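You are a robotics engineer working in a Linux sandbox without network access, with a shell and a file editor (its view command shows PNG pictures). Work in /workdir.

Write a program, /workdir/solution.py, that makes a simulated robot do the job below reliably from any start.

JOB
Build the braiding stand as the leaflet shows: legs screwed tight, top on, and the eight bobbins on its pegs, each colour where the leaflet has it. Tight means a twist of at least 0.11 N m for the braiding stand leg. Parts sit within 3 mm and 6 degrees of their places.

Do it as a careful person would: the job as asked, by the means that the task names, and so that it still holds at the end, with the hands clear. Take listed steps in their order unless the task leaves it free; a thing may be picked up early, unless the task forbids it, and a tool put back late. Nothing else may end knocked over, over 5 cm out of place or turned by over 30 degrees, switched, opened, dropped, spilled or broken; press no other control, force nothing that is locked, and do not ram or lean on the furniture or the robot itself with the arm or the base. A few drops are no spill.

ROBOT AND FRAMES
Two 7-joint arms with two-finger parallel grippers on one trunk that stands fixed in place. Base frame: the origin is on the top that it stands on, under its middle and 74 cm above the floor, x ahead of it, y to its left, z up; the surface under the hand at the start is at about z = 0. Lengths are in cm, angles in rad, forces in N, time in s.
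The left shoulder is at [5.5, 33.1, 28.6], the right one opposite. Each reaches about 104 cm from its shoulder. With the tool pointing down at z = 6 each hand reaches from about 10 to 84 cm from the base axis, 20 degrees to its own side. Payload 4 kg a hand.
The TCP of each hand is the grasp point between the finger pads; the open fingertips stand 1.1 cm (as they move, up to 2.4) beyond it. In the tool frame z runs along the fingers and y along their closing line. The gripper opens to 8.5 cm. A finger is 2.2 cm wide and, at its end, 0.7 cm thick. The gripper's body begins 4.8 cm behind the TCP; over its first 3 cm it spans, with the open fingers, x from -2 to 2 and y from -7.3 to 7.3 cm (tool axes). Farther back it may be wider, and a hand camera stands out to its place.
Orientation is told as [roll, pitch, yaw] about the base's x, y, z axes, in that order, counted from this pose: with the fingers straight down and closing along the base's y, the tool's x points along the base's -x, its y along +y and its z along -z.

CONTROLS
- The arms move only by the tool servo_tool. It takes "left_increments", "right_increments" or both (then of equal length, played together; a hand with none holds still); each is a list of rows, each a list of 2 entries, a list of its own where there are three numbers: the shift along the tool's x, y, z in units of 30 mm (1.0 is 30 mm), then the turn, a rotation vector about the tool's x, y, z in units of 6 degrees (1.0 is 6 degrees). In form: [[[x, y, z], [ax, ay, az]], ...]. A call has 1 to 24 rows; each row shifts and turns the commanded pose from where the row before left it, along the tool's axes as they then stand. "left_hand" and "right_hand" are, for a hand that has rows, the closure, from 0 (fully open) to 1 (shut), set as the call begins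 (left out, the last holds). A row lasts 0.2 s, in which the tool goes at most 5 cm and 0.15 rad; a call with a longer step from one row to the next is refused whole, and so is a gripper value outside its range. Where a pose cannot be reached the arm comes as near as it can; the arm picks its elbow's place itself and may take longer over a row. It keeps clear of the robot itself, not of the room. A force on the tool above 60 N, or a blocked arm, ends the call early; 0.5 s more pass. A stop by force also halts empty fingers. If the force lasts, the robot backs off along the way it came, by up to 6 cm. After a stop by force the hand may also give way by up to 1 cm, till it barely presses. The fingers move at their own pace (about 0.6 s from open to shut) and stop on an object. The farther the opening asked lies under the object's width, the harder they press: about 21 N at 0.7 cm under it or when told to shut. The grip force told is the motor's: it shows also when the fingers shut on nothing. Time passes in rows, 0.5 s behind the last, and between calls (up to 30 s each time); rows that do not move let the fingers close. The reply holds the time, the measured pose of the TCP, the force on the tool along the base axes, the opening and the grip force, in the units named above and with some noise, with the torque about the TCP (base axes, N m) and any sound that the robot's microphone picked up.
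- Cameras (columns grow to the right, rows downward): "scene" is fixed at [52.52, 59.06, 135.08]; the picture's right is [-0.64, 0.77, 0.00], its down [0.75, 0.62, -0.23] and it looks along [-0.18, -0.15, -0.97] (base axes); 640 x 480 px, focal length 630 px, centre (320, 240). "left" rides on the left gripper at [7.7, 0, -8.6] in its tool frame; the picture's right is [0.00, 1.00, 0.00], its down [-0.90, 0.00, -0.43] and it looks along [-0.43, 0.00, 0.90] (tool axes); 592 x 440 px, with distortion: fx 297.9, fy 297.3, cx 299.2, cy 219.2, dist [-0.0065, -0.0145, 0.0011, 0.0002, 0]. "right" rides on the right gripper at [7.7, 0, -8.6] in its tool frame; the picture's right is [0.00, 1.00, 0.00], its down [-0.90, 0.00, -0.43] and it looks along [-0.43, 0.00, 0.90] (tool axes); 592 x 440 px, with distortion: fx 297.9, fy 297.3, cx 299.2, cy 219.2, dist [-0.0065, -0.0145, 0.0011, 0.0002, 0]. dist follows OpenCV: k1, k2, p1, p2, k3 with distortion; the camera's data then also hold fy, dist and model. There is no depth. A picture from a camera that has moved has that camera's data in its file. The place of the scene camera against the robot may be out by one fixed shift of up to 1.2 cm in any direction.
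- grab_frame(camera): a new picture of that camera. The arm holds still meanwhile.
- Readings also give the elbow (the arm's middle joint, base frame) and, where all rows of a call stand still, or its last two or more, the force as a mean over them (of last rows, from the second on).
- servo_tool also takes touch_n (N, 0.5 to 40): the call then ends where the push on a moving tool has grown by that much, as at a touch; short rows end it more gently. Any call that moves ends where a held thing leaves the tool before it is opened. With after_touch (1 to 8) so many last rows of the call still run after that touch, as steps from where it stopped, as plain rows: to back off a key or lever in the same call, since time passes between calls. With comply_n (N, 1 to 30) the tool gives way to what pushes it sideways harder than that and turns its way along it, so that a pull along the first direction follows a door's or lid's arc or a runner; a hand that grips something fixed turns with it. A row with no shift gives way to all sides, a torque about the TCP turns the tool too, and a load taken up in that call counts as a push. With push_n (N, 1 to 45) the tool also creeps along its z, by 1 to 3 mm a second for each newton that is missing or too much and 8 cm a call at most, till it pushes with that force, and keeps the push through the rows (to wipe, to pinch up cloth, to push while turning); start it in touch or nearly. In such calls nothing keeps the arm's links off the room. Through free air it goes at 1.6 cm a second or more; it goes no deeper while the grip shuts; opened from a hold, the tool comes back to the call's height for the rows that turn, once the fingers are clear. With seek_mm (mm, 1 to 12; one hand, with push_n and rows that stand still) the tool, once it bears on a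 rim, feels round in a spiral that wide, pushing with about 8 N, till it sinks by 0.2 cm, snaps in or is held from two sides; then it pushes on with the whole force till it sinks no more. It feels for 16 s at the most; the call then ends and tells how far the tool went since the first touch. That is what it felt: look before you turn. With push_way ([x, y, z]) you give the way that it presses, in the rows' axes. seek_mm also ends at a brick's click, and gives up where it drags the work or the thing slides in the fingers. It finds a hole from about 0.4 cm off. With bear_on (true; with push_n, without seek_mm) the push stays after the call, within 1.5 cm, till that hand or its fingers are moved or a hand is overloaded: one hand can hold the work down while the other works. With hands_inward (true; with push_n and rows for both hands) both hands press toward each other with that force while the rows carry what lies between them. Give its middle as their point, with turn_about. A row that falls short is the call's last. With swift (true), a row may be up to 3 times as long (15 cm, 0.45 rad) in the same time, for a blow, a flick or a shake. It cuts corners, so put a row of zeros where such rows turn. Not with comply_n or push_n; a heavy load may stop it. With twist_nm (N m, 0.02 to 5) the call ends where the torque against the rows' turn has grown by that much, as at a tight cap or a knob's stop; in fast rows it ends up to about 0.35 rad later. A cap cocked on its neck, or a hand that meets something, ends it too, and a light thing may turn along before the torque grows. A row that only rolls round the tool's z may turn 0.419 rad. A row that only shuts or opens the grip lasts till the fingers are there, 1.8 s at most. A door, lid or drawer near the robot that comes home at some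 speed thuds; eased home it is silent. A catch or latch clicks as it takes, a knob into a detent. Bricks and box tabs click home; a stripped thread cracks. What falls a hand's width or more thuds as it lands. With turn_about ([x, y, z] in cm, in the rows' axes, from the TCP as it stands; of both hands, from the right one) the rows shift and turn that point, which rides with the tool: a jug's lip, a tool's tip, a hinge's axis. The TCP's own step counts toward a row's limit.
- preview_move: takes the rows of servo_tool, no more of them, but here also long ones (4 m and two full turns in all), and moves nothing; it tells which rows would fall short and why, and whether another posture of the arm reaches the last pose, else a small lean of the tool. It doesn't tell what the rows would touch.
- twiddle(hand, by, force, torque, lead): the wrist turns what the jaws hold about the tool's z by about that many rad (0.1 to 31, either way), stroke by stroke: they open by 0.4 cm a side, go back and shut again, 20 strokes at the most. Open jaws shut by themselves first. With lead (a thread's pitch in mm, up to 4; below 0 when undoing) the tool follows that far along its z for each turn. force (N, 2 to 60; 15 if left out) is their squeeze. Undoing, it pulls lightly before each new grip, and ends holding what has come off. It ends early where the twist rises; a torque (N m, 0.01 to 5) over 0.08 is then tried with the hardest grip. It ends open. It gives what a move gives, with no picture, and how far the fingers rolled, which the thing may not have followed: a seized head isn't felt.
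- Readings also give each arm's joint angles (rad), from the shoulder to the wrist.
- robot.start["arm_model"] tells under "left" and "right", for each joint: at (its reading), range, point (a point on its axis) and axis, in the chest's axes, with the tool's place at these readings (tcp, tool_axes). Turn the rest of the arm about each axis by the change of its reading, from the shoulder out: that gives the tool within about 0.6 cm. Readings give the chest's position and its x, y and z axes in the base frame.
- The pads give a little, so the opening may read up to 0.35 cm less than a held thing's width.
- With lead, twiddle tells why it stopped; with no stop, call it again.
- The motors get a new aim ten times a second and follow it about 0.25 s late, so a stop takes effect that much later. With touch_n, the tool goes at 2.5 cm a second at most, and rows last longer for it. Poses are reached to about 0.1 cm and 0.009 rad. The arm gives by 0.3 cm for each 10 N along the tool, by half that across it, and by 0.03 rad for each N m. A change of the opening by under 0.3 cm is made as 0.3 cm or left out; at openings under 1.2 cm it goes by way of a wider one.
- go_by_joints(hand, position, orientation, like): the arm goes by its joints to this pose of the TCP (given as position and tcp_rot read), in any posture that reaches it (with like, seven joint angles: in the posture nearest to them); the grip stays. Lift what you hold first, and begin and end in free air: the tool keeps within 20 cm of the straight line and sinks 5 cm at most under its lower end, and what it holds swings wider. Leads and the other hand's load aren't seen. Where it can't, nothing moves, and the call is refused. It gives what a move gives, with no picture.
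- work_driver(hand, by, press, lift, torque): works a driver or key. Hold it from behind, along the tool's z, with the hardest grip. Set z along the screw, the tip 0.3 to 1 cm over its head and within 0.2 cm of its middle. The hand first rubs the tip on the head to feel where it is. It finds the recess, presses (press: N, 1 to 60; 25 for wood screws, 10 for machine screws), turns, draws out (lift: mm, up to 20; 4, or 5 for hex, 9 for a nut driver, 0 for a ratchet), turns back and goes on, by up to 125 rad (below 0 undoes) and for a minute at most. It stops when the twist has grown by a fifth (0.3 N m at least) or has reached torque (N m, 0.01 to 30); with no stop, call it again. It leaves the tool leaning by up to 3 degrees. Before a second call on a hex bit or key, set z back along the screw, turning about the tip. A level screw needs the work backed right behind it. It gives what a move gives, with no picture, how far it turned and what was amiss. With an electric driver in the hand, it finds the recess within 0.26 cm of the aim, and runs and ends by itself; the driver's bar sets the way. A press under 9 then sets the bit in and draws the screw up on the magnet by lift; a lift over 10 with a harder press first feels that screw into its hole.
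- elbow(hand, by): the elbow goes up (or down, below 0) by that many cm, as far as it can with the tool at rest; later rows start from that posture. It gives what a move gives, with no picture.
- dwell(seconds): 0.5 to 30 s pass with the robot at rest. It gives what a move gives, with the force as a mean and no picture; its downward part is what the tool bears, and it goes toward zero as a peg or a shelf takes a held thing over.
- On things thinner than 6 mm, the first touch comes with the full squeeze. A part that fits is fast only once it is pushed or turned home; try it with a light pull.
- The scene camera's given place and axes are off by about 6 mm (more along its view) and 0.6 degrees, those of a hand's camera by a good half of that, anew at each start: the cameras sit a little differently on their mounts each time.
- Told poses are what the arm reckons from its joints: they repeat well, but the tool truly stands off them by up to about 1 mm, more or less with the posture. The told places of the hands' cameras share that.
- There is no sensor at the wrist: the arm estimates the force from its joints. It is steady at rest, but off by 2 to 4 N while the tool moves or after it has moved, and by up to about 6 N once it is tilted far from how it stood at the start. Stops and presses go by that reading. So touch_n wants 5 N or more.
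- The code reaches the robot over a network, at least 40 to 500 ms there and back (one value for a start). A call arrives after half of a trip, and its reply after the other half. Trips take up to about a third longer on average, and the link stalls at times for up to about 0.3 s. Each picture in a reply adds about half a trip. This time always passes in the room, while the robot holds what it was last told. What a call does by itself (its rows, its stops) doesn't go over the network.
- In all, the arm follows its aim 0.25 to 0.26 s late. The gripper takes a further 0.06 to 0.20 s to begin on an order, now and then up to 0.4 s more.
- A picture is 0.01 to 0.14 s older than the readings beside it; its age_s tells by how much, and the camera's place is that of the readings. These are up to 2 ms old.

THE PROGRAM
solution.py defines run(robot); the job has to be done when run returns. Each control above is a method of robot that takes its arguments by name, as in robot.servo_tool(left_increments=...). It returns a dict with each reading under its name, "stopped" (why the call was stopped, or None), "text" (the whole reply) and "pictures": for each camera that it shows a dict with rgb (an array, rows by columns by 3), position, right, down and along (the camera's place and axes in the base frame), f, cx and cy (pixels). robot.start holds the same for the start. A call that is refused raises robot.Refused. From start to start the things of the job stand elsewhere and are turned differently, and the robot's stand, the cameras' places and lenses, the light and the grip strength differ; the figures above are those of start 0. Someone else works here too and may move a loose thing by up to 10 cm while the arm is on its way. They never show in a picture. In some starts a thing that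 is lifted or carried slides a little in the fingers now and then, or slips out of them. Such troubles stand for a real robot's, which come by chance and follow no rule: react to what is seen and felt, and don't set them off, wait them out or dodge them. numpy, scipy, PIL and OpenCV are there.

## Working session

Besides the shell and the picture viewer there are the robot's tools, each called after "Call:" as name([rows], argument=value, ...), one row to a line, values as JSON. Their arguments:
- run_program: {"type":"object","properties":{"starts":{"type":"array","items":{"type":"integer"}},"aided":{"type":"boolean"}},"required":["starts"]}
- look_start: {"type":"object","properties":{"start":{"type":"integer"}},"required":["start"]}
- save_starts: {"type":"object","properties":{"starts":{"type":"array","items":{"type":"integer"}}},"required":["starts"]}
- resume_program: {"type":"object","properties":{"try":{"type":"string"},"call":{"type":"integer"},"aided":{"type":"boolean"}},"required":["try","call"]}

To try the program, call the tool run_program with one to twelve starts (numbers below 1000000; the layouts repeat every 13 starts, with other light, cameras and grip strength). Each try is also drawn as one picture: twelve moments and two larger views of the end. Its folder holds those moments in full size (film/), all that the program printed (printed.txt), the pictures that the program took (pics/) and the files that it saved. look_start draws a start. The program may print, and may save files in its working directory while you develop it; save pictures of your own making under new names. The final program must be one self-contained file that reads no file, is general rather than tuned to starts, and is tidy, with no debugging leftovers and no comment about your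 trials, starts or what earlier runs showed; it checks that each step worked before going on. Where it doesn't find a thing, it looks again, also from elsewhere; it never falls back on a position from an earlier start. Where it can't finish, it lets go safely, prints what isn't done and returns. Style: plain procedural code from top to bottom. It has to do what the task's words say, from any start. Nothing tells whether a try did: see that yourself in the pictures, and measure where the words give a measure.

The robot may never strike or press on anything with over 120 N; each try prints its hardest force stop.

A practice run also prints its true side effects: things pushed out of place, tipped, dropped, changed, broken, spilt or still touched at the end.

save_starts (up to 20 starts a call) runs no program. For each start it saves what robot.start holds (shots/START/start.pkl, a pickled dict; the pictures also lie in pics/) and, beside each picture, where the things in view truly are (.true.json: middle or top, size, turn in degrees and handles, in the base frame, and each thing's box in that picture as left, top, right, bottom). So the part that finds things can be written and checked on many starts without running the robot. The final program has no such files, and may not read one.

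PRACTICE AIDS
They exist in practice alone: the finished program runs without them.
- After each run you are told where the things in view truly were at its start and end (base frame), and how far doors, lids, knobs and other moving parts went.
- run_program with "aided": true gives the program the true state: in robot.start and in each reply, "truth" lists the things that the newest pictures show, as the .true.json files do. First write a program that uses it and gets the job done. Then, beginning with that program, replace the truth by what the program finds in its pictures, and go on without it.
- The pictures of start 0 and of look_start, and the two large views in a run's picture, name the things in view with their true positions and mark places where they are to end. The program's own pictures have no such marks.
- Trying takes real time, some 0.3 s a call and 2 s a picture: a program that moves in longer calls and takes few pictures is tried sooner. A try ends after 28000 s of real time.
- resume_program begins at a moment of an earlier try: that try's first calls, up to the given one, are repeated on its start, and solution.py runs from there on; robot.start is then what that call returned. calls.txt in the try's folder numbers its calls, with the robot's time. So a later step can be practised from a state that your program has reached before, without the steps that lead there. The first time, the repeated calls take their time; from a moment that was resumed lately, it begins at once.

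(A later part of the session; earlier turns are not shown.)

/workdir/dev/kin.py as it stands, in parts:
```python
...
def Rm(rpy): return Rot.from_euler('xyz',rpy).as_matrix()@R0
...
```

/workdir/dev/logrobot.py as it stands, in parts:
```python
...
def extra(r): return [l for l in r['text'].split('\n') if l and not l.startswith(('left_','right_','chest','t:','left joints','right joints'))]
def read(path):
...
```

Call:
run_program(starts=[200,201,202,203,204,205,206,207,208,209,210,211], aided=true)

```text
start 200: the program ran to its end; ended at 782 s after 316 calls; force stops 0; side effects: none; picture: runs/013_start200/film.png
truly, at the start (base frame, cm): braiding stand foot middle [24.1, 33.2, 2.3], turned 89.0 degrees; braiding stand top middle [34.4, 7.4, 0.8], turned 109.0 degrees; braiding bobbin middle [13.8, 60.6, 2.1], turned 81.0 degrees; braiding bobbin middle [25.7, 51.9, 2.1], turned 121.0 degrees; braiding bobbin middle [20.3, 59.5, 2.1], turned 161.0 degrees; braiding bobbin middle [6.2, 55.1, 2.1], turned -159.0 degrees; braiding bobbin middle [26.8, 58.5, 2.1], turned -119.0 degrees; braiding bobbin middle [7.3, 61.7, 2.1], turned -79.0 degrees; braiding bobbin middle [12.7, 54.1, 2.1], turned -39.0 degrees; braiding bobbin middle [19.2, 53.0, 2.1], turned 1.0 degrees; braiding stand leg middle [16.2, 7.7, 11.1], turned 84.0 degrees; braiding stand leg middle [9.9, 8.4, 11.1], turned 84.0 degrees; braiding stand leg middle [16.9, 14.1, 11.1], turned 84.0 degrees; braiding stand leg middle [10.5, 14.7, 11.1], turned 84.0 degrees; stand leg rack middle [13.4, 11.2, 2.2], turned 84.0 degrees; bobbin tray middle [16.5, 56.8, 0.7], turned 81.0 degrees
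truly, at the end (base frame, cm): braiding stand foot middle [25.7, 32.5, 2.3], turned 89.0 degrees; braiding stand top middle [25.7, 32.5, 21.0], turned 179.0 degrees; braiding bobbin middle [29.4, 40.9, 3.9], turned 25.0 degrees; braiding bobbin middle [22.3, 41.1, 3.9], turned 113.0 degrees; braiding bobbin middle [17.3, 36.2, 3.9], turned 105.0 degrees; braiding bobbin middle [17.1, 29.2, 3.9], turned 97.0 degrees; braiding bobbin middle [29.1, 23.9, 3.9], turned -171.0 degrees; braiding bobbin middle [22.0, 24.1, 3.9], turned -176.0 degrees; braiding bobbin middle [34.2, 28.8, 3.9], turned -95.0 degrees; braiding bobbin middle [34.3, 35.9, 3.9], turned -43.0 degrees; braiding stand leg middle [29.5, 36.1, 11.4], turned -166.0 degrees; braiding stand leg middle [22.0, 28.9, 11.4], turned -175.0 degrees; braiding stand leg middle [22.1, 36.2, 11.4], turned -169.0 degrees; braiding stand leg middle [29.3, 28.7, 11.4], turned -175.0 degrees; stand leg rack middle [13.4, 11.2, 2.2], turned 84.0 degrees; bobbin tray middle [16.5, 56.8, 0.7], turned 81.0 degrees

start 201: the program ran to its end; ended at 302 s after 96 calls; force stops 0; side effects: braid leg is still touched; picture: runs/013_start201/film.png
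truly, at the start (base frame, cm): braiding stand foot middle [27.2, 38.4, 2.3], turned 93.0 degrees; braiding stand top middle [31.8, 13.6, 0.8], turned 109.0 degrees; braiding bobbin middle [16.6, 64.7, 2.1], turned 96.0 degrees; braiding bobbin middle [30.4, 59.4, 2.1], turned 136.0 degrees; braiding bobbin middle [23.2, 65.3, 2.1], turned 176.0 degrees; braiding bobbin middle [10.7, 57.4, 2.1], turned -144.0 degrees; braiding bobbin middle [29.8, 66.0, 2.1], turned -104.0 degrees; braiding bobbin middle [10.1, 64.0, 2.1], turned -64.0 degrees; braiding bobbin middle [17.3, 58.1, 2.1], turned -24.0 degrees; braiding bobbin middle [23.9, 58.8, 2.1], turned 16.0 degrees; braiding stand leg middle [14.4, 12.0, 11.1], turned 75.0 degrees; braiding stand leg middle [8.2, 13.6, 11.1], turned 75.0 degrees; braiding stand leg middle [16.0, 18.1, 11.1], turned 75.0 degrees; braiding stand leg middle [9.9, 19.8, 11.1], turned 75.0 degrees; braiding stand leaflet middle [-11.1, 50.5, 13.3], turned 91.0 degrees; bobbin tray middle [20.3, 61.7, 0.7], turned 96.0 degrees
truly, at the end (base frame, cm): braiding stand foot middle [28.8, 39.3, 2.3], turned 92.0 degrees; braiding stand top middle [31.8, 13.6, 0.8], turned 109.0 degrees; braiding bobbin middle [16.6, 64.7, 2.1], turned 96.0 degrees; braiding bobbin middle [30.4, 59.4, 2.1], turned 136.0 degrees; braiding bobbin middle [23.2, 65.3, 2.1], turned 176.0 degrees; braiding bobbin middle [10.7, 57.4, 2.1], turned -144.0 degrees; braiding bobbin middle [29.8, 66.0, 2.1], turned -104.0 degrees; braiding bobbin middle [10.1, 64.0, 2.1], turned -64.0 degrees; braiding bobbin middle [17.3, 58.1, 2.1], turned -24.0 degrees; braiding bobbin middle [23.9, 58.8, 2.1], turned 16.0 degrees; braiding stand leg middle [25.0, 42.8,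 11.4], turned -157.0 degrees; braiding stand leg middle [25.1, 35.3, 12.5], turned -177.0 degrees; braiding stand leg middle [32.3, 43.1, 11.4], turned -180.0 degrees; braiding stand leg middle [9.9, 19.8, 11.1], turned 75.0 degrees; stand leg rack middle [12.1, 15.9, 2.2], turned 75.0 degrees; bobbin tray middle [20.3, 61.7, 0.7], turned 96.0 degrees

start 202: the program ran to its end; ended at 808 s after 311 calls; force stops 0; side effects: none; picture: runs/013_start202/film.png
truly, at the start (base frame, cm): braiding stand foot middle [24.5, 38.0, 2.3], turned 90.0 degrees; braiding stand top middle [31.1, 10.7, 0.8], turned 112.0 degrees; braiding bobbin middle [19.2, 64.9, 2.1], turned 103.0 degrees; braiding bobbin middle [33.5, 61.3, 2.1], turned 143.0 degrees; braiding bobbin middle [25.7, 66.3, 2.1], turned -177.0 degrees; braiding bobbin middle [14.2, 57.0, 2.1], turned -137.0 degrees; braiding bobbin middle [32.1, 67.7, 2.1], turned -97.0 degrees; braiding bobbin middle [12.8, 63.4, 2.1], turned -57.0 degrees; braiding bobbin middle [20.7, 58.4, 2.1], turned -17.0 degrees; braiding bobbin middle [27.1, 59.9, 2.1], turned 23.0 degrees; braiding stand leg middle [15.1, 11.9, 11.1], turned 108.0 degrees; braiding stand leg middle [9.0, 9.9, 11.1], turned 108.0 degrees; braiding stand leg middle [13.1, 18.0, 11.1], turned 108.0 degrees; braiding stand leg middle [7.0, 16.0, 11.1], turned 108.0 degrees; stand leg rack middle [11.0, 14.0, 2.2], turned 108.0 degrees; bobbin tray middle [23.2, 62.4, 0.7], turned 103.0 degrees
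truly, at the end (base frame, cm): braiding stand foot middle [27.3, 39.4, 2.3], turned 88.0 degrees; braiding stand top middle [27.3, 39.4, 21.0], turned 88.0 degrees; braiding bobbin middle [24.0, 48.0, 3.9], turned 43.0 degrees; braiding bobbin middle [31.1, 47.8, 3.9], turned 134.0 degrees; braiding bobbin middle [18.7, 36.1, 3.9], turned -173.0 degrees; braiding bobbin middle [18.9, 43.2, 3.9], turned -134.0 degrees; braiding bobbin middle [30.6, 30.8, 3.9], turned -130.0 degrees; braiding bobbin middle [23.5, 31.0, 3.9], turned -114.0 degrees; braiding bobbin middle [35.9, 42.7, 3.9], turned -61.0 degrees; braiding bobbin middle [35.7, 35.6, 3.9], turned -13.0 degrees; braiding stand leg middle [23.7, 43.2, 11.4], turned -149.0 degrees; braiding stand leg middle [31.1, 43.0, 11.4], turned -119.0 degrees; braiding stand leg middle [23.5, 35.8, 11.4], turned -163.0 degrees; braiding stand leg middle [30.9, 35.6, 11.4], turned -129.0 degrees; stand leg rack middle [11.0, 14.0, 2.2], turned 108.0 degrees; bobbin tray middle [23.2, 62.4, 0.7], turned 102.0 degrees

start 203: the program ran to its end; ended at 752 s after 312 calls; force stops 0; side effects: none; picture: runs/013_start203/film.png
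truly, at the start (base frame, cm): braiding stand foot middle [24.5, 38.0, 2.3], turned 90.0 degrees; braiding stand top middle [32.4, 11.3, 0.8], turned 104.0 degrees; braiding bobbin middle [16.8, 64.6, 2.1], turned 82.0 degrees; braiding bobbin middle [28.9, 56.3, 2.1], turned 122.0 degrees; braiding bobbin middle [23.3, 63.7, 2.1], turned 162.0 degrees; braiding bobbin middle [9.3, 59.0, 2.1], turned -158.0 degrees; braiding bobbin middle [29.8, 62.8, 2.1], turned -118.0 degrees; braiding bobbin middle [10.2, 65.6, 2.1], turned -78.0 degrees; braiding bobbin middle [15.8, 58.1, 2.1], turned -38.0 degrees; braiding bobbin middle [22.4, 57.2, 2.1], turned 2.0 degrees; braiding stand leg middle [13.7, 13.8, 11.1], turned 89.0 degrees; braiding stand leg middle [7.3, 14.0, 11.1], turned 88.0 degrees; braiding stand leg middle [13.8, 20.2, 11.1], turned 88.0 degrees; braiding stand leg middle [7.4, 20.4, 11.1], turned 88.0 degrees; bobbin tray middle [19.6, 60.9, 0.7], turned 82.0 degrees; stand leg rack middle [10.6, 17.1, 2.2], turned 88.0 degrees
truly, at the end (base frame, cm): braiding stand foot middle [27.0, 39.2, 2.3], turned 89.0 degrees; braiding stand top middle [27.0, 39.2, 21.0], turned 90.0 degrees; braiding bobbin middle [23.6, 47.8, 3.9], turned 42.0 degrees; braiding bobbin middle [30.7, 47.7, 3.9], turned 77.0 degrees; braiding bobbin middle [18.5, 42.8, 3.9], turned 114.0 degrees; braiding bobbin middle [30.4, 30.6, 3.9], turned -142.0 degrees; braiding bobbin middle [23.3, 30.7, 3.9], turned -138.0 degrees; braiding bobbin middle [35.5, 42.6, 3.9], turned -90.0 degrees; braiding bobbin middle [35.5, 35.5, 3.9], turned -42.0 degrees; braiding stand leg middle [23.4, 42.9, 11.4], turned -143.0 degrees; braiding stand leg middle [30.7, 42.8, 11.4],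 turned -141.0 degrees; braiding stand leg middle [23.3, 35.6, 11.4], turned -175.0 degrees; braiding stand leg middle [30.6, 35.5, 11.4], turned -151.0 degrees; stand leg rack middle [10.6, 17.1, 2.2], turned 89.0 degrees; bobbin tray middle [19.6, 60.9, 0.7], turned 82.0 degrees; swift arm middle [38.5, -30.5, 1.0], turned 87.0 degrees

start 204: the program ran to its end; ended at 181 s after 68 calls; force stops 0; side effects: braid leg is still touched; picture: runs/013_start204/film.png
truly, at the start (base frame, cm): braiding stand foot middle [24.5, 38.0, 2.3], turned 90.0 degrees; braiding stand top middle [33.9, 14.2, 0.8], turned 113.0 degrees; braiding bobbin middle [18.8, 63.8, 2.1], turned 85.0 degrees; braiding bobbin middle [31.4, 56.1, 2.1], turned 125.0 degrees; braiding bobbin middle [25.4, 63.2, 2.1], turned 165.0 degrees; braiding bobbin middle [11.6, 57.8, 2.1], turned -155.0 degrees; braiding bobbin middle [32.0, 62.6, 2.1], turned -115.0 degrees; braiding bobbin middle [12.2, 64.4, 2.1], turned -75.0 degrees; braiding bobbin middle [18.2, 57.2, 2.1], turned -35.0 degrees; braiding bobbin middle [24.8, 56.7, 2.1], turned 5.0 degrees; braiding stand leg middle [17.8, 11.0, 11.1], turned 82.0 degrees; braiding stand leg middle [11.5, 11.9, 11.1], turned 82.0 degrees; braiding stand leg middle [18.7, 17.4, 11.1], turned 82.0 degrees; braiding stand leg middle [12.3, 18.2, 11.1], turned 82.0 degrees; bobbin tray middle [21.8, 60.2, 0.7], turned 85.0 degrees; stand leg rack middle [15.1, 14.6, 2.2], turned 82.0 degrees
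truly, at the end (base frame, cm): braiding stand foot middle [27.4, 39.2, 2.3], turned 90.0 degrees; braiding stand top middle [33.9, 14.2, 0.8], turned 113.0 degrees; braiding bobbin middle [18.8, 63.8, 2.1], turned 85.0 degrees; braiding bobbin middle [31.4, 56.1, 2.1], turned 125.0 degrees; braiding bobbin middle [25.4, 63.2, 2.1], turned 165.0 degrees; braiding bobbin middle [11.6, 57.8, 2.1], turned -155.0 degrees; braiding bobbin middle [32.0, 62.6, 2.1], turned -115.0 degrees; braiding bobbin middle [12.2, 64.4, 2.1], turned -75.0 degrees; braiding bobbin middle [18.2, 57.2, 2.1], turned -35.0 degrees; braiding bobbin middle [24.8, 56.7, 2.1], turned 5.0 degrees; braiding stand leg middle [23.7, 42.9, 11.4], turned -153.0 degrees; braiding stand leg middle [11.5, 11.9, 11.1], turned 82.0 degrees; braiding stand leg middle [31.0, 42.9, 11.8], turned -176.0 degrees; braiding stand leg middle [12.3, 18.2, 11.1], turned 82.0 degrees; bobbin tray middle [21.8, 60.2, 0.7], turned 85.0 degrees; stand leg rack middle [15.1, 14.6, 2.2], turned 82.0 degrees

start 205: the program ran to its end; ended at 737 s after 269 calls; force stops 0; side effects: none; picture: runs/013_start205/film.png
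truly, at the start (base frame, cm): braiding stand foot middle [24.1, 32.8, 2.3], turned 90.0 degrees; braiding stand top middle [29.5, 7.3, 0.8], turned 100.0 degrees; braiding bobbin middle [19.7, 59.5, 2.1], turned 83.0 degrees; braiding bobbin middle [32.0, 51.3, 2.1], turned 123.0 degrees; braiding bobbin middle [26.3, 58.7, 2.1], turned 163.0 degrees; braiding bobbin middle [12.4, 53.7, 2.1], turned -157.0 degrees; braiding bobbin middle [32.8, 57.9, 2.1], turned -117.0 degrees; braiding bobbin middle [13.2, 60.3, 2.1], turned -77.0 degrees; braiding bobbin middle [18.9, 52.9, 2.1], turned -37.0 degrees; braiding bobbin middle [25.5, 52.1, 2.1], turned 3.0 degrees; braiding stand leg middle [12.7, 9.7, 11.1], turned 93.0 degrees; braiding stand leg middle [6.3, 9.3, 11.1], turned 93.0 degrees; braiding stand leg middle [12.4, 16.1, 11.1], turned 93.0 degrees; braiding stand leg middle [6.0, 15.7, 11.1], turned 93.0 degrees; bobbin tray middle [22.6, 55.8, 0.7], turned 83.0 degrees; stand leg rack middle [9.3, 12.7, 2.2], turned 93.0 degrees
truly, at the end (base frame, cm): braiding stand foot middle [25.6, 32.2, 2.3], turned 89.0 degrees; braiding stand top middle [29.5, 7.3, 0.8], turned 100.0 degrees; braiding bobbin middle [29.3, 40.6, 3.9], turned 23.0 degrees; braiding bobbin middle [22.2, 40.8, 3.9], turned 135.0 degrees; braiding bobbin middle [17.2, 35.9, 3.9], turned -176.0 degrees; braiding bobbin middle [17.0, 28.8, 3.9], turned 118.0 degrees; braiding bobbin middle [29.0, 23.6, 3.9], turned -153.0 degrees; braiding bobbin middle [13.6, 60.4, 2.1], turned -83.0 degrees; braiding bobbin middle [34.0, 28.5, 3.9], turned -81.0 degrees; braiding bobbin middle [34.2, 35.6, 3.9], turned -29.0 degrees; braiding stand leg middle [22.0, 35.9, 11.4], turned -172.0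 degrees; braiding stand leg middle [29.2, 28.4, 11.4], turned 119.0 degrees; braiding stand leg middle [29.4, 35.8, 11.4], turned -162.0 degrees; braiding stand leg middle [21.9, 28.6, 11.4], turned -179.0 degrees; bobbin tray middle [22.6, 55.8, 0.7], turned 83.0 degrees; braiding stand leaflet middle [-10.6, 43.8, 13.3], turned 88.0 degrees

start 206: the program ran to its end; ended at 743 s after 311 calls; force stops 0; side effects: none; picture: runs/013_start206/film.png
truly, at the start (base frame, cm): braiding stand foot middle [27.9, 28.1, 2.3], turned 89.0 degrees; braiding stand top middle [32.0, -0.5, 0.8], turned 98.0 degrees; braiding bobbin middle [25.6, 56.7, 2.1], turned 79.0 degrees; braiding bobbin middle [37.3, 47.7, 2.1], turned 119.0 degrees; braiding bobbin middle [32.0, 55.4, 2.1], turned 159.0 degrees; braiding bobbin middle [17.8, 51.4, 2.1], turned -161.0 degrees; braiding bobbin middle [38.5, 54.2, 2.1], turned -121.0 degrees; braiding bobbin middle [19.1, 57.9, 2.1], turned -81.0 degrees; braiding bobbin middle [24.3, 50.2, 2.1], turned -41.0 degrees; braiding bobbin middle [30.8, 48.9, 2.1], turned -1.0 degrees; braiding stand leg middle [16.4, 1.7, 11.1], turned 98.0 degrees; braiding stand leg middle [10.1, 0.7, 11.1], turned 98.0 degrees; braiding stand leg middle [15.5, 8.0, 11.1], turned 98.0 degrees; braiding stand leg middle [9.2, 7.1, 11.1], turned 98.0 degrees; stand leg rack middle [12.8, 4.4, 2.2], turned 98.0 degrees; bobbin tray middle [28.2, 52.8, 0.7], turned 79.0 degrees
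truly, at the end (base frame, cm): braiding stand foot middle [30.4, 29.6, 2.3], turned 87.0 degrees; braiding stand top middle [30.4, 29.6, 21.0], turned 177.0 degrees; braiding bobbin middle [27.3, 38.3, 3.9], turned 16.0 degrees; braiding bobbin middle [34.3, 37.9, 3.9], turned 115.0 degrees; braiding bobbin middle [22.0, 33.6, 3.9], turned -173.0 degrees; braiding bobbin middle [21.6, 26.5, 3.9], turned 103.0 degrees; braiding bobbin middle [33.4, 20.9, 3.9], turned -157.0 degrees; braiding bobbin middle [26.4, 21.3, 3.9], turned -161.0 degrees; braiding bobbin middle [38.7, 25.6, 3.9], turned -105.0 degrees; braiding bobbin middle [39.1, 32.7, 3.9], turned -30.0 degrees; braiding stand leg middle [26.9, 33.5, 11.4], turned -179.0 degrees; braiding stand leg middle [33.8, 25.7, 11.4], turned 166.0 degrees; braiding stand leg middle [34.2, 33.1, 11.4], turned -178.0 degrees; braiding stand leg middle [26.5, 26.1, 11.4], turned 137.0 degrees; bobbin tray middle [28.2, 52.8, 0.7], turned 79.0 degrees; swift arm middle [38.5, -40.5, 1.0], turned 87.0 degrees

start 207: the program ran to its end; ended at 862 s after 299 calls; force stops 0; side effects: none; picture: runs/013_start207/film.png
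truly, at the start (base frame, cm): braiding stand foot middle [24.5, 38.0, 2.3], turned 90.0 degrees; braiding stand top middle [31.4, 12.6, 0.8], turned 108.0 degrees; braiding bobbin middle [14.6, 62.3, 2.1], turned 90.0 degrees; braiding bobbin middle [27.8, 55.7, 2.1], turned 130.0 degrees; braiding bobbin middle [21.2, 62.3, 2.1], turned 170.0 degrees; braiding bobbin middle [8.0, 55.8, 2.1], turned -150.0 degrees; braiding bobbin middle [27.8, 62.3, 2.1], turned -110.0 degrees; braiding bobbin middle [8.0, 62.4, 2.1], turned -70.0 degrees; braiding bobbin middle [14.6, 55.7, 2.1], turned -30.0 degrees; braiding bobbin middle [21.2, 55.7, 2.1], turned 10.0 degrees; braiding stand leg middle [12.6, 10.8, 11.1], turned 74.0 degrees; braiding stand leg middle [6.4, 12.5, 11.1], turned 74.0 degrees; braiding stand leg middle [14.3, 16.9, 11.1], turned 74.0 degrees; braiding stand leg middle [8.2, 18.7, 11.1], turned 74.0 degrees; bobbin tray middle [17.9, 59.0, 0.7], turned 90.0 degrees; stand leg rack middle [10.4, 14.7, 2.2], turned 74.0 degrees
truly, at the end (base frame, cm): braiding stand foot middle [27.1, 38.8, 2.3], turned 84.0 degrees; braiding stand top middle [27.1, 38.8, 21.0], turned 84.0 degrees; braiding bobbin middle [31.4, 47.0, 3.9], turned 46.0 degrees; braiding bobbin middle [24.4, 47.7, 3.9], turned 146.0 degrees; braiding bobbin middle [18.2, 36.2, 3.9], turned -169.0 degrees; braiding bobbin middle [19.0, 43.2, 3.9], turned -166.0 degrees; braiding bobbin middle [29.7, 30.0, 3.9], turned -143.0 degrees; braiding bobbin middle [22.7, 30.7, 3.9], turned -143.0 degrees; braiding bobbin middle [35.2, 34.5, 3.9], turned -90.0 degrees; braiding bobbin middle [35.9, 41.5, 3.9], turned -25.0 degrees; braiding stand leg middle [23.8, 42.9, 11.4], turned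 -160.0 degrees; braiding stand leg middle [23.0, 35.6, 11.4], turned -176.0 degrees; braiding stand leg middle [31.1, 42.1, 11.4], turned -164.0 degrees; braiding stand leg middle [30.4, 34.8, 11.4], turned -177.0 degrees; stand leg rack middle [10.4, 14.7, 2.2], turned 74.0 degrees; bobbin tray middle [17.9, 59.0, 0.7], turned 90.0 degrees

start 208: the program ran to its end; ended at 801 s after 295 calls; force stops 0; side effects: none; picture: runs/013_start208/film.png
truly, at the start (base frame, cm): braiding stand foot middle [24.5, 38.0, 2.3], turned 90.0 degrees; braiding stand top middle [30.7, 10.9, 0.8], turned 98.0 degrees; braiding bobbin middle [16.7, 64.6, 2.1], turned 102.0 degrees; braiding bobbin middle [31.0, 61.1, 2.1], turned 142.0 degrees; braiding bobbin middle [23.1, 66.1, 2.1], turned -178.0 degrees; braiding bobbin middle [11.6, 56.8, 2.1], turned -138.0 degrees; braiding bobbin middle [29.5, 67.5, 2.1], turned -98.0 degrees; braiding bobbin middle [10.2, 63.2, 2.1], turned -58.0 degrees; braiding bobbin middle [18.1, 58.2, 2.1], turned -18.0 degrees; braiding bobbin middle [24.5, 59.6, 2.1], turned 22.0 degrees; braiding stand leg middle [13.9, 15.0, 11.1], turned 111.0 degrees; braiding stand leg middle [7.9, 12.7, 11.1], turned 111.0 degrees; braiding stand leg middle [11.5, 21.0, 11.1], turned 111.0 degrees; braiding stand leg middle [5.6, 18.7, 11.1], turned 111.0 degrees; bobbin tray middle [20.6, 62.1, 0.7], turned 102.0 degrees; stand leg rack middle [9.7, 16.9, 2.2], turned 111.0 degrees
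truly, at the end (base frame, cm): braiding stand foot middle [27.3, 39.4, 2.3], turned 89.0 degrees; braiding stand top middle [27.3, 39.4, 21.0], turned 89.0 degrees; braiding bobbin middle [30.9, 47.9, 3.9], turned 46.0 degrees; braiding bobbin middle [18.8, 43.0, 3.9], turned -138.0 degrees; braiding bobbin middle [30.7, 30.8, 3.9], turned -134.0 degrees; braiding bobbin middle [23.6, 30.9, 3.9], turned -121.0 degrees; braiding bobbin middle [35.8, 42.8, 3.9], turned -69.0 degrees; braiding bobbin middle [35.7, 35.8, 3.9], turned -21.0 degrees; braiding stand leg middle [23.6, 43.2, 11.4], turned -143.0 degrees; braiding stand leg middle [31.0, 43.0, 11.4], turned -112.0 degrees; braiding stand leg middle [23.5, 35.8, 11.4], turned -160.0 degrees; braiding stand leg middle [30.9, 35.7, 11.4], turned -131.0 degrees; stand leg rack middle [9.7, 16.9, 2.2], turned 111.0 degrees; swift arm middle [38.5, -30.5, 1.0], turned 87.0 degrees; bobbin tray middle [20.6, 62.1, 0.7], turned 102.0 degrees; swift knob middle [23.0, -25.5, 1.0], turned 90.0 degrees

start 209: the program ran to its end; ended at 561 s after 138 calls; force stops 0; side effects: none; picture: runs/013_start209/film.png
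truly, at the start (base frame, cm): braiding stand foot middle [24.5, 38.0, 2.3], turned 90.0 degrees; braiding stand top middle [32.3, 10.6, 0.8], turned 106.0 degrees; braiding bobbin middle [26.3, 64.7, 2.1], turned 83.0 degrees; braiding bobbin middle [38.6, 56.7, 2.1], turned 123.0 degrees; braiding bobbin middle [32.8, 64.0, 2.1], turned 163.0 degrees; braiding bobbin middle [18.9, 59.0, 2.1], turned -157.0 degrees; braiding bobbin middle [39.4, 63.2, 2.1], turned -117.0 degrees; braiding bobbin middle [19.7, 65.5, 2.1], turned -77.0 degrees; braiding bobbin middle [25.5, 58.2, 2.1], turned -37.0 degrees; braiding bobbin middle [32.0, 57.4, 2.1], turned 3.0 degrees; braiding stand leg middle [15.7, 12.0, 11.1], turned 102.0 degrees; braiding stand leg middle [9.4, 10.7, 11.1], turned 102.0 degrees; braiding stand leg middle [14.3, 18.3, 11.1], turned 102.0 degrees; braiding stand leg middle [8.1, 16.9, 11.1], turned 102.0 degrees; bobbin tray middle [29.2, 61.1, 0.7], turned 83.0 degrees; stand leg rack middle [11.9, 14.5, 2.2], turned 102.0 degrees
truly, at the end (base frame, cm): braiding stand foot middle [27.5, 39.4, 2.3], turned 89.0 degrees; braiding stand top middle [32.3, 10.6, 0.8], turned 106.0 degrees; braiding bobbin middle [26.3, 64.7, 2.1], turned 83.0 degrees; braiding bobbin middle [38.6, 56.7, 2.1], turned 123.0 degrees; braiding bobbin middle [32.7, 64.0, 2.1], turned 159.0 degrees; braiding bobbin middle [18.9, 59.0, 2.1], turned -157.0 degrees; braiding bobbin middle [39.4, 63.2, 2.1], turned -117.0 degrees; braiding bobbin middle [19.7, 65.5, 2.1], turned -77.0 degrees; braiding bobbin middle [25.5, 58.2, 2.1], turned -37.0 degrees; braiding bobbin middle [32.0, 57.4, 2.1], turned 3.0 degrees; braiding stand leg middle [24.0, 43.2, 11.4],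 turned -153.0 degrees; braiding stand leg middle [31.3, 43.0, 11.4], turned -124.0 degrees; braiding stand leg middle [23.8, 35.9, 11.4], turned -159.0 degrees; braiding stand leg middle [31.1, 35.7, 11.4], turned -129.0 degrees; stand leg rack middle [11.9, 14.5, 2.2], turned 102.0 degrees; braiding stand leaflet middle [-10.2, 38.2, 13.3], turned 88.0 degrees

start 210: the program ran to its end; ended at 774 s after 286 calls; force stops 0; side effects: none; picture: runs/013_start210/film.png
truly, at the start (base frame, cm): braiding stand foot middle [28.1, 34.4, 2.3], turned 91.0 degrees; braiding stand top middle [32.5, 9.5, 0.8], turned 116.0 degrees; braiding bobbin middle [21.1, 59.6, 2.1], turned 89.0 degrees; braiding bobbin middle [34.2, 52.8, 2.1], turned 129.0 degrees; braiding bobbin middle [27.7, 59.5, 2.1], turned 169.0 degrees; braiding bobbin middle [14.4, 53.0, 2.1], turned -151.0 degrees; braiding bobbin middle [34.3, 59.4, 2.1], turned -111.0 degrees; braiding bobbin middle [14.5, 59.6, 2.1], turned -71.0 degrees; braiding bobbin middle [21.0, 53.0, 2.1], turned -31.0 degrees; braiding bobbin middle [27.6, 52.9, 2.1], turned 9.0 degrees; braiding stand leg middle [9.6, 7.5, 11.1], turned 104.0 degrees; braiding stand leg middle [14.2, 15.3, 11.1], turned 104.0 degrees; braiding stand leg middle [8.0, 13.7, 11.1], turned 104.0 degrees; bobbin tray middle [24.3, 56.2, 0.7], turned 89.0 degrees; stand leg rack middle [11.9, 11.4, 2.2], turned 104.0 degrees
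truly, at the end (base frame, cm): braiding stand foot middle [27.9, 33.9, 2.3], turned 82.0 degrees; braiding stand top middle [33.9, 14.4, 0.8], turned 135.0 degrees; braiding bobbin middle [25.6, 42.8, 3.9], turned 26.0 degrees; braiding bobbin middle [32.6, 41.8, 3.9], turned 125.0 degrees; braiding bobbin middle [20.0, 38.6, 3.9], turned -171.0 degrees; braiding bobbin middle [19.0, 31.6, 3.9], turned 122.0 degrees; braiding bobbin middle [30.2, 24.9, 3.9], turned -145.0 degrees; braiding bobbin middle [23.2, 25.9, 3.9], turned -147.0 degrees; braiding bobbin middle [36.8, 36.1, 3.9], turned -79.0 degrees; braiding bobbin middle [35.8, 29.2, 3.9], turned -31.0 degrees; braiding stand leg middle [24.8, 38.0, 11.4], turned -173.0 degrees; braiding stand leg middle [31.0, 29.7, 11.4], turned 156.0 degrees; braiding stand leg middle [32.1, 37.0, 11.4], turned -166.0 degrees; braiding stand leg middle [23.7, 30.7, 11.4], turned -155.0 degrees; stand leg rack middle [11.9, 11.4, 2.2], turned 104.0 degrees; swift arm middle [38.5, -35.5, 1.0], turned 87.0 degrees

start 211: the program ran to its end; ended at 701 s after 267 calls; force stops 0; side effects: none; picture: runs/013_start211/film.png
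truly, at the start (base frame, cm): braiding stand foot middle [26.5, 38.5, 2.3], turned 91.0 degrees; braiding stand top middle [30.4, 9.3, 0.8], turned 128.0 degrees; braiding bobbin middle [23.2, 64.4, 2.1], turned 92.0 degrees; braiding bobbin middle [36.7, 58.3, 2.1], turned 132.0 degrees; braiding bobbin middle [29.8, 64.7, 2.1], turned 172.0 degrees; braiding bobbin middle [16.9, 57.6, 2.1], turned -148.0 degrees; braiding bobbin middle [36.4, 64.9, 2.1], turned -108.0 degrees; braiding bobbin middle [16.6, 64.2, 2.1], turned -68.0 degrees; braiding bobbin middle [23.5, 57.9, 2.1], turned -28.0 degrees; braiding bobbin middle [30.1, 58.1, 2.1], turned 12.0 degrees; braiding stand leg middle [11.4, 14.1, 11.1], turned 95.0 degrees; braiding stand leg middle [5.0, 13.6, 11.1], turned 95.0 degrees; braiding stand leg middle [10.9, 20.5, 11.1], turned 95.0 degrees; braiding stand leg middle [4.5, 20.0, 11.1], turned 95.0 degrees; bobbin tray middle [26.7, 61.3, 0.7], turned 92.0 degrees
truly, at the end (base frame, cm): braiding stand foot middle [27.9, 39.3, 2.3], turned 91.0 degrees; braiding stand top middle [30.4, 9.3, 0.8], turned 128.0 degrees; braiding bobbin middle [24.2, 47.7, 3.9], turned 39.0 degrees; braiding bobbin middle [31.3, 47.8, 3.9], turned 136.0 degrees; braiding bobbin middle [19.4, 35.6, 3.9], turned -165.0 degrees; braiding bobbin middle [19.3, 42.7, 3.9], turned -136.0 degrees; braiding bobbin middle [31.5, 30.8, 3.9], turned -131.0 degrees; braiding bobbin middle [25.0, 56.3, 2.2], turned -66.0 degrees; braiding bobbin middle [36.3, 42.9, 3.9], turned -72.0 degrees; braiding bobbin middle [36.4, 35.9, 3.9], turned -21.0 degrees; braiding stand leg middle [24.1, 42.9, 11.4], turned -142.0 degrees; braiding stand leg middle [31.5, 43.0, 11.4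], turned -155.0 degrees; braiding stand leg middle [24.2, 35.5, 11.4], turned -158.0 degrees; braiding stand leg middle [31.6, 35.6, 11.4], turned -143.0 degrees; stand leg rack middle [7.9, 17.0, 2.2], turned 95.0 degrees; bobbin tray middle [26.7, 61.3, 0.7], turned 92.0 degrees
```

```bash
cd /workdir; for d in runs/013_*; do echo "$d $(grep -c checkpoint $d/out.txt) $(tail -1 $d/out.txt | cut -c1-150)"; grep -h 'MOVED\|TROUBLE\|top moved\|leant\|thud\|crack\|sound\|WATCH' $d/out.txt | cut -c1-260 | head -5; done
```

```text
runs/013_start200 13     [{'name': 'braiding stand top', 'centre': [25.7, 32.5, 21.0], 'size': [15.6, 15.6, 1.6], 'yaw': 179.0, 'tilt': 0, 'foot_top_z': [20.2, 21.8]}] [ 2
runs/013_start201 3 []
[93 t298 w554] TROUBLE missed [25.19, 35.43, 20.42] o 2.16 F [1.5, 0.4, 1.9] Tz 0.0 ["stopped in row 4 (left hand): the force on the tool changed by as much as was asked; the commanded pose now lies on the row's line, as far along as the tool got"]
runs/013_start202 13     [{'name': 'braiding stand top', 'centre': [27.3, 39.4, 21.0], 'size': [15.6, 15.6, 1.6], 'yaw': 88.0, 'tilt': 0, 'foot_top_z': [20.2, 21.8]}] [ 2.
runs/013_start203 13     [{'name': 'braiding stand top', 'centre': [27.0, 39.2, 21.0], 'size': [15.6, 15.6, 1.6], 'yaw': 90.0, 'tilt': 0, 'foot_top_z': [20.2, 21.8]}] [ 2.
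runs/013_start204 2 []
[65 t177 w312] TROUBLE missed [31.1, 42.97, 19.93] o 2.21 F [-2.9, -2.9, 0.8] Tz 0.01 ["stopped in row 5 (left hand): the force on the tool changed by as much as was asked; the commanded pose now lies on the row's line, as far along as the tool got"]
runs/013_start205 12 []
[266 t734 w1324] TROUBLE the arm stopped on its way: stopped in row 1 (left hand): the held thing left the tool; the commanded pose is now the measured one [14.28, 59.71, 8.69] o 0.0 F [-0.4, -1.2, 1.1] Tz -0.26 ['stopped in row 1 (left hand): the held thing l
runs/013_start206 13     [{'name': 'braiding stand top', 'centre': [30.4, 29.6, 21.0], 'size': [15.6, 15.6, 1.6], 'yaw': 177.0, 'tilt': 0, 'foot_top_z': [20.2, 21.8]}] [30
runs/013_start207 13     [{'name': 'braiding stand top', 'centre': [27.1, 38.8, 21.0], 'size': [15.6, 15.6, 1.6], 'yaw': 84.0, 'tilt': 0, 'foot_top_z': [20.2, 21.8]}] [27.
runs/013_start208 13     [{'name': 'braiding stand top', 'centre': [27.3, 39.4, 21.0], 'size': [15.6, 15.6, 1.6], 'yaw': 89.0, 'tilt': 0, 'foot_top_z': [20.2, 21.8]}] [ 2.
runs/013_start209 5 []
[135 t557 w956] TROUBLE bobbin lost [18.19, 37.17, 9.16] o 0.0 F [-0.1, 2.7, 0.5] Tz -0.1 
runs/013_start210 13 [('swift arm', [38.5, -35.5, 1.0], 180)]
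[283 t770 w1380] TROUBLE the arm stopped on its way: stopped in row 11 (left hand): the held thing left the tool; the commanded pose is now the measured one [36.4, 19.14, 26.57] o 0.0 F [-1.6, -0.3, 0.1] Tz 0.05 ['stopped in row 11 (left hand): the held thing 
runs/013_start211 12 [('braiding bobbin', [25.0, 56.3, 2.2], 90)]
[264 t698 w1350] TROUBLE bobbin lost [24.66, 29.57, 9.45] o 0.0 F [1.4, 1.7, 0.2] Tz 0.04 
```

```bash
cd /workdir && cat > dev/ev.py <<'E'
import sys; sys.path.insert(0,'/workdir/dev')
from logrobot import *
def ev(run,a,b,names=('leg','bobbin','top')):
    for e in read('/workdir/runs/'+run):
        if not a<=e['n']<=b: continue
        r=e['reply']
        if 't' in r: print(e['n'],e['who'][1:3],len(e['kw'].get('left_increments',[])),r['t'],r['left_position'],'o',r['left_opening'],r['left_gripper_force'],'F',r['left_contact_force'],[x[:90] for x in extra(r)])
        elif 'truth' in r:
            p=np.array(e['reading']['left_position']); c=[t for t in r['truth'] if t['name'].endswith(names)]
            c.sort(key=lambda t:np.linalg.norm(np.array(t['centre'][:2])-p[:2])); print(e['n'],'PIC',e['tag'],[(t['centre'],t['tilt'],t['yaw'],t['foot_top_z']) for t in c[:1]])
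if __name__=='__main__':
    for s in sys.argv[1:]:
        run,a,b=s.split(':'); print('---',run); ev(run,int(a),int(b))
E
python dev/ev.py 013_start201:85:94 013_start204:55:66 013_start205:261:267 013_start209:128:136 013_start210:279:284 013_start211:258:265
```

```text
--- 013_start201
85 ['glide', 'settle'] 2 287.7 [8.15, 13.54, 18.5] o 4.35 0.1 F [0.2, 1.0, 1.4] []
86 ['set_opening', 'do_leg'] 1 288.9 [8.17, 13.54, 18.56] o 2.19 23.6 F [0.1, 0.9, 3.8] []
87 ['glide', 'do_leg'] 5 290.6 [8.22, 13.62, 25.54] o 2.19 23.6 F [1.2, 0.4, 0.2] []
88 PIC leg_lifted [([8.2, 13.7, 18.1], 0, 74.0, [7.7, 28.4])]
89 ['follow', 'leg_to'] 22 295.9 [25.22, 35.62, 23.52] o 2.16 23.4 F [0.6, 1.0, 0.9] []
90 ['glide', 'do_leg'] 2 296.9 [25.26, 35.49, 21.12] o 2.16 24.3 F [0.6, 0.0, 1.3] []
91 PIC leg_hover [([25.2, 35.4, 13.2], 1, -177.0, [2.9, 23.6])]
92 ['glide', 'do_leg'] 7 298.5 [25.19, 35.43, 20.42] o 2.16 23.4 F [1.5, 0.4, 1.9] ['stopped in row 4 (left hand): the force on the tool changed by as much as was asked; the c']
93 PIC leg_miss [([25.1, 35.3, 12.5], 1, -177.0, [2.2, 22.9])]
94 PIC trouble [([25.1, 35.3, 12.5], 1, -177.0, [2.2, 22.9])]
--- 013_start204
55 ['set_opening', 'do_leg'] 1 165.1 [18.74, 17.36, 18.5] o 2.21 43.2 F [-1.9, -1.0, 0.5] []
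56 ['glide', 'do_leg'] 5 166.7 [18.72, 17.4, 25.5] o 2.21 43.0 F [-1.6, -0.6, -2.0] []
57 PIC leg_lifted [([18.6, 17.4, 17.4], 0, 82.0, [7.0, 27.7])]
58 ['follow', 'leg_to'] 18 171.2 [30.94, 43.02, 23.51] o 2.21 42.7 F [-1.4, -2.0, -0.9] []
59 ['glide', 'do_leg'] 2 172.2 [30.93, 42.87, 21.08] o 2.21 43.2 F [-2.8, -1.5, -1.1] []
60 PIC leg_hover [([30.9, 42.8, 13.0], 0, -176.0, [2.6, 23.3])]
61 ['glide', 'settle'] 2 173.5 [31.1, 42.87, 21.07] o 2.21 43.2 F [-2.9, -1.7, -0.8] []
62 ['glide', 'settle'] 2 174.5 [31.04, 42.95, 21.17] o 2.21 42.5 F [-2.5, -1.5, -0.2] []
63 ['glide', 'settle'] 2 175.6 [31.0, 42.99, 21.08] o 2.21 43.1 F [-2.7, -2.2, -0.1] []
64 ['glide', 'do_leg'] 7 177.2 [31.1, 42.97, 19.93] o 2.21 42.9 F [-2.9, -2.9, 0.8] ['stopped in row 5 (left hand): the force on the tool changed by as much as was asked; the c']
65 PIC leg_miss [([31.0, 42.9, 11.8], 0, -176.0, [1.5, 22.1])]
66 PIC trouble [([31.0, 42.9, 11.8], 0, -176.0, [1.5, 22.1])]
--- 013_start205
261 ['glide', 'do_bobbin'] 1 728.3 [14.33, 59.85, 6.18] o 4.76 0.1 F [0.7, 0.0, 2.1] []
262 ['glide', 'do_bobbin'] 3 729.6 [14.25, 59.97, 3.62] o 4.76 0.1 F [-0.6, -0.1, 2.7] []
263 ['set_opening', 'do_bobbin'] 1 731.4 [14.24, 59.96, 3.65] o 3.6 42.2 F [-0.2, 0.2, 3.4] []
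264 ['glide', 'do_bobbin'] 4 732.9 [14.26, 59.83, 8.65] o 2.64 2.8 F [1.0, 0.4, 0.9] []
265 PIC bob_lifted [([13.6, 60.4, 2.1], 0, -83.0, [0.4, 3.8])]
266 ['follow', 'leg_to'] 24 734.1 [14.28, 59.71, 8.69] o 0.0 35.1 F [-0.4, -1.2, 1.1] ['stopped in row 1 (left hand): the held thing left the tool; the commanded pose is now the ']
267 PIC trouble [([13.6, 60.4, 2.1], 0, -83.0, [0.4, 3.8])]
--- 013_start209
128 ['glide', 'do_bobbin'] 3 546.7 [32.89, 65.3, 3.38] o 4.84 0.2 F [-0.2, 2.3, 1.7] []
129 ['set_opening', 'do_bobbin'] 1 548.4 [32.87, 65.3, 3.39] o 3.6 29.6 F [-0.3, 2.5, 2.0] []
130 ['glide', 'do_bobbin'] 4 549.8 [32.82, 65.37, 8.1] o 0.0 16.7 F [-0.8, 2.6, 0.5] ['stopped in row 4 (left hand): the held thing left the tool; the commanded pose is now the ']
131 PIC bob_lifted [([32.7, 64.0, 2.1], 0, 159.0, [0.4, 3.8])]
132 ['follow', 'leg_to'] 17 554.6 [16.72, 40.26, 9.16] o 0.0 23.9 F [-1.3, 3.3, 0.6] []
133 PIC bob_pre [([24.0, 43.2, 11.4], 0, -153.0, [1.1, 21.8])]
134 ['glide', 'do_bobbin'] 4 556.7 [18.19, 37.17, 9.16] o 0.0 24.8 F [-0.1, 2.7, 0.5] []
135 PIC bob_hover [([23.8, 35.9, 11.4], 0, -159.0, [1.1, 21.8])]
136 PIC trouble [([23.8, 35.9, 11.4], 0, -159.0, [1.1, 21.8])]
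--- 013_start210
279 PIC top_around [([32.5, 9.5, 0.8], 0, 116.0, [0.0, 1.6])]
280 ['set_opening', 'do_top'] 1 765.4 [34.53, 5.33, 2.28] o 5.96 29.6 F [-0.2, -0.3, 3.2] []
281 ['glide', 'do_top'] 4 766.9 [34.64, 5.25, 6.24] o 5.96 29.7 F [-1.3, 0.5, -3.4] []
282 PIC top_lifted [([32.5, 9.6, 4.7], 0, 116.0, [3.9, 5.6])]
283 ['follow', 'leg_to'] 20 770.2 [36.4, 19.14, 26.57] o 0.0 23.7 F [-1.6, -0.3, 0.1] ['stopped in row 11 (left hand): the held thing left the tool; the commanded pose is now the']
284 PIC trouble [([33.9, 14.3, 0.8], 0, 135.0, [0.0, 1.6])]
--- 013_start211
258 ['glide', 'do_bobbin'] 4 689.3 [17.57, 63.63, 8.64] o 1.16 2.4 F [1.4, 0.3, 1.3] ['stopped in row 4 (left hand): the held thing left the tool; the commanded pose is now the ']
259 PIC bob_lifted [([21.8, 62.6, 2.2], 90, 117.0, [-0.2, 4.6])]
260 ['follow', 'leg_to'] 24 695.0 [31.99, 29.42, 12.83] o 0.0 27.3 F [1.6, 1.6, 1.5] []
261 ['follow', 'leg_to'] 4 696.4 [25.32, 26.16, 9.38] o 0.0 27.4 F [1.6, 3.0, 0.7] []
262 PIC bob_pre [([31.5, 30.8, 3.9], 0, -131.0, [2.2, 5.6])]
263 ['glide', 'do_bobbin'] 4 698.1 [24.66, 29.57, 9.45] o 0.0 27.8 F [1.4, 1.7, 0.2] []
264 PIC bob_hover [([24.2, 35.5, 11.4], 0, -158.0, [1.1, 21.8])]
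265 PIC trouble [([24.2, 35.5, 11.4], 0, -158.0, [1.1, 21.8])]
```

```bash
cd /workdir && cat > /tmp/a.py <<'E'
import sys,glob; sys.path.insert(0,'/workdir/dev')
from logrobot import *
from kin import Rm
for d in sorted(glob.glob('runs/013_*')):
    L=read(d); t=0; tw=[]; ex=0; slides=[]; g=0; downs=[]; notes=set()
    for e in L:
        r=e['reply']
        if 't' in r:
            if e['name']=='twiddle': tw.append('%.0fs/%.1f/%d'%(r['t']-t,r['fingers rolled'],r['strokes']))
            t=r['t']; ex=min(ex,r['left_elbow'][0]); g=max(g,r['left_gripper_force'])
            for x in extra(r):
                if not x.startswith(('fingers','strokes','stopped')): notes.add(x[:60])
        elif e['tag'] in('bob_lifted','bob_hover','leg_lifted','leg_hover','top_hover'):
            p=np.array(e['reading']['left_position']); R=Rm(e['reading']['left_tcp_rot']); n={'bob':'bobbin','leg':'leg','top':'top'}[e['tag'][:3]]
            exp={'bobbin':p+R@[0,0,1.6]-[0,0,0.4],'leg':p-[0,0,7.35],'top':p-[0,0,1.4]}[n]
            c=[t for t in r['truth'] if t['name'].endswith(n)]
            if not c: continue
            c=min(c,key=lambda t:np.linalg.norm(t['centre']-exp)); dd=c['centre']-exp
            if n=='top': dd[:2]=0
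            if np.linalg.norm(dd)>0.25 or c['tilt']>1: slides.append((e['n'],e['tag'],dd.round(1).tolist(),c['tilt']))
    print(d[-3:],'grip',g,'elbow',ex,tw,notes or ''); print('    ',slides)
    print('    downs',[l.split()[4] for l in open(d+'/out.txt') if '] down' in l])
E
python /tmp/a.py
```

```text
200 grip 43.4 elbow -10.21 ['62s/14.8/6', '26s/2.9/3', '62s/15.2/6', '25s/2.5/3', '62s/14.8/6', '26s/2.7/3', '62s/15.2/6', '25s/2.1/3'] 
     []
    downs ['-0.05', '-0.02', '0.01', '0.02', '-0.01', '-0.0', '0.08', '0.03', '0.05']
201 grip 24.3 elbow -10.21 ['66s/16.9/6', '23s/0.7/2', '62s/15.2/6', '26s/2.5/3'] 
     [(91, 'leg_hover', [-0.1, -0.1, -0.6], 1)]
    downs []
202 grip 32.4 elbow -9.39 ['63s/16.2/6', '24s/1.2/3', '62s/15.2/6', '26s/2.5/3', '65s/16.6/6', '24s/1.2/3', '62s/15.2/6', '26s/2.5/3'] 
     []
    downs ['0.01', '0.02', '0.01', '0.02', '2.15', '-0.03', '0.1', '-0.03', '1.32']
203 grip 38.3 elbow -7.58 ['64s/16.8/6', '23s/0.7/2', '61s/15.2/6', '25s/2.5/3', '62s/15.2/6', '26s/2.6/3', '62s/15.2/6', '26s/2.5/3'] 
     []
    downs ['-0.04', '0.04', '0.02', '0.04', '0.14', '-0.01', '0.04', '-0.04', '0.02']
204 grip 43.4 elbow -6.59 ['65s/16.8/6', '23s/0.7/2'] 
     [(57, 'leg_lifted', [-0.1, 0.0, -0.8], 0), (60, 'leg_hover', [-0.0, -0.1, -0.7], 0)]
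    downs []
205 grip 43.4 elbow -8.89 ['61s/14.7/6', '26s/2.9/3', '62s/15.2/6', '26s/2.1/3', '62s/14.8/6', '26s/2.7/3', '62s/15.2/6', '26s/2.5/3'] 
     [(135, 'bob_hover', [0.0, 0.1, -0.3], 1), (265, 'bob_lifted', [0.4, 0.2, -5.0], 0)]
    downs ['0.31', '0.06', '0.02', '0.03', '0.03', '-0.05', '0.03']
206 grip 33.4 elbow -2.31 ['66s/16.9/6', '23s/0.7/2', '62s/15.2/6', '26s/2.2/3', '62s/15.4/6', '25s/2.4/3', '62s/15.2/6', '26s/2.2/3'] 
     []
    downs ['-0.01', '-0.01', '0.06', '0.04', '0.02', '0.03', '0.01', '0.03', '0.05']
207 grip 45.4 elbow -9.81 ['64s/16.6/6', '24s/1.3/3', '62s/15.2/6', '26s/2.5/3', '62s/14.8/6', '28s/2.4/4', '62s/15.2/6', '26s/2.5/3'] 
     [(248, 'bob_hover', [0.0, -0.0, -0.4], 3)]
    downs ['0.15', '0.06', '0.04', '2.29', '0.07', '-0.03', '0.37', '0.06', '-0.01']
208 grip 26.5 elbow -10.12 ['64s/16.8/6', '23s/0.7/2', '62s/15.2/6', '26s/2.5/3', '66s/16.6/6', '23s/1.2/3', '62s/15.2/6', '26s/2.5/3'] 
     []
    downs ['-0.02', '0.02', '2.16', '0.04', '-0.01', '0.07', '0.05', '0.04', '0.11']
209 grip 30.6 elbow -7.21 ['64s/16.4/6', '24s/1.2/3', '62s/15.2/6', '25s/2.1/3', '66s/16.6/6', '23s/1.2/3', '62s/15.2/6', '26s/2.5/3'] 
     [(37, 'leg_hover', [-0.0, -0.1, -0.4], 0), (131, 'bob_lifted', [-0.1, -0.0, -4.7], 0), (135, 'bob_hover', [0.1, 23.0, -5.8], 0)]
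    downs []
210 grip 30.3 elbow -6.29 ['63s/16.4/6', '24s/1.2/3', '62s/15.2/6', '25s/2.5/3', '66s/16.6/6', '26s/2.2/3', '62s/15.2/6', '26s/2.1/3'] 
     [(205, 'bob_hover', [-0.0, -0.0, -0.3], 2), (261, 'bob_hover', [-0.0, 0.1, -0.5], 0)]
    downs ['-0.04', '-0.02', '0.03', '0.07', '0.29', '0.05', '0.07', '0.48']
211 grip 34.3 elbow -7.79 ['64s/16.9/6', '22s/0.6/2', '62s/15.2/6', '25s/2.5/3', '66s/16.6/6', '24s/1.2/3', '62s/15.2/6', '26s/2.1/3'] 
     [(245, 'bob_hover', [-0.0, 0.0, -0.4], 0), (259, 'bob_lifted', [5.2, -1.6, -4.9], 90), (264, 'bob_hover', [7.0, 0.1, -4.0], 0)]
    downs ['2.04', '0.03', '-0.02', '-0.01', '0.0', '0.01', '0.4']
```

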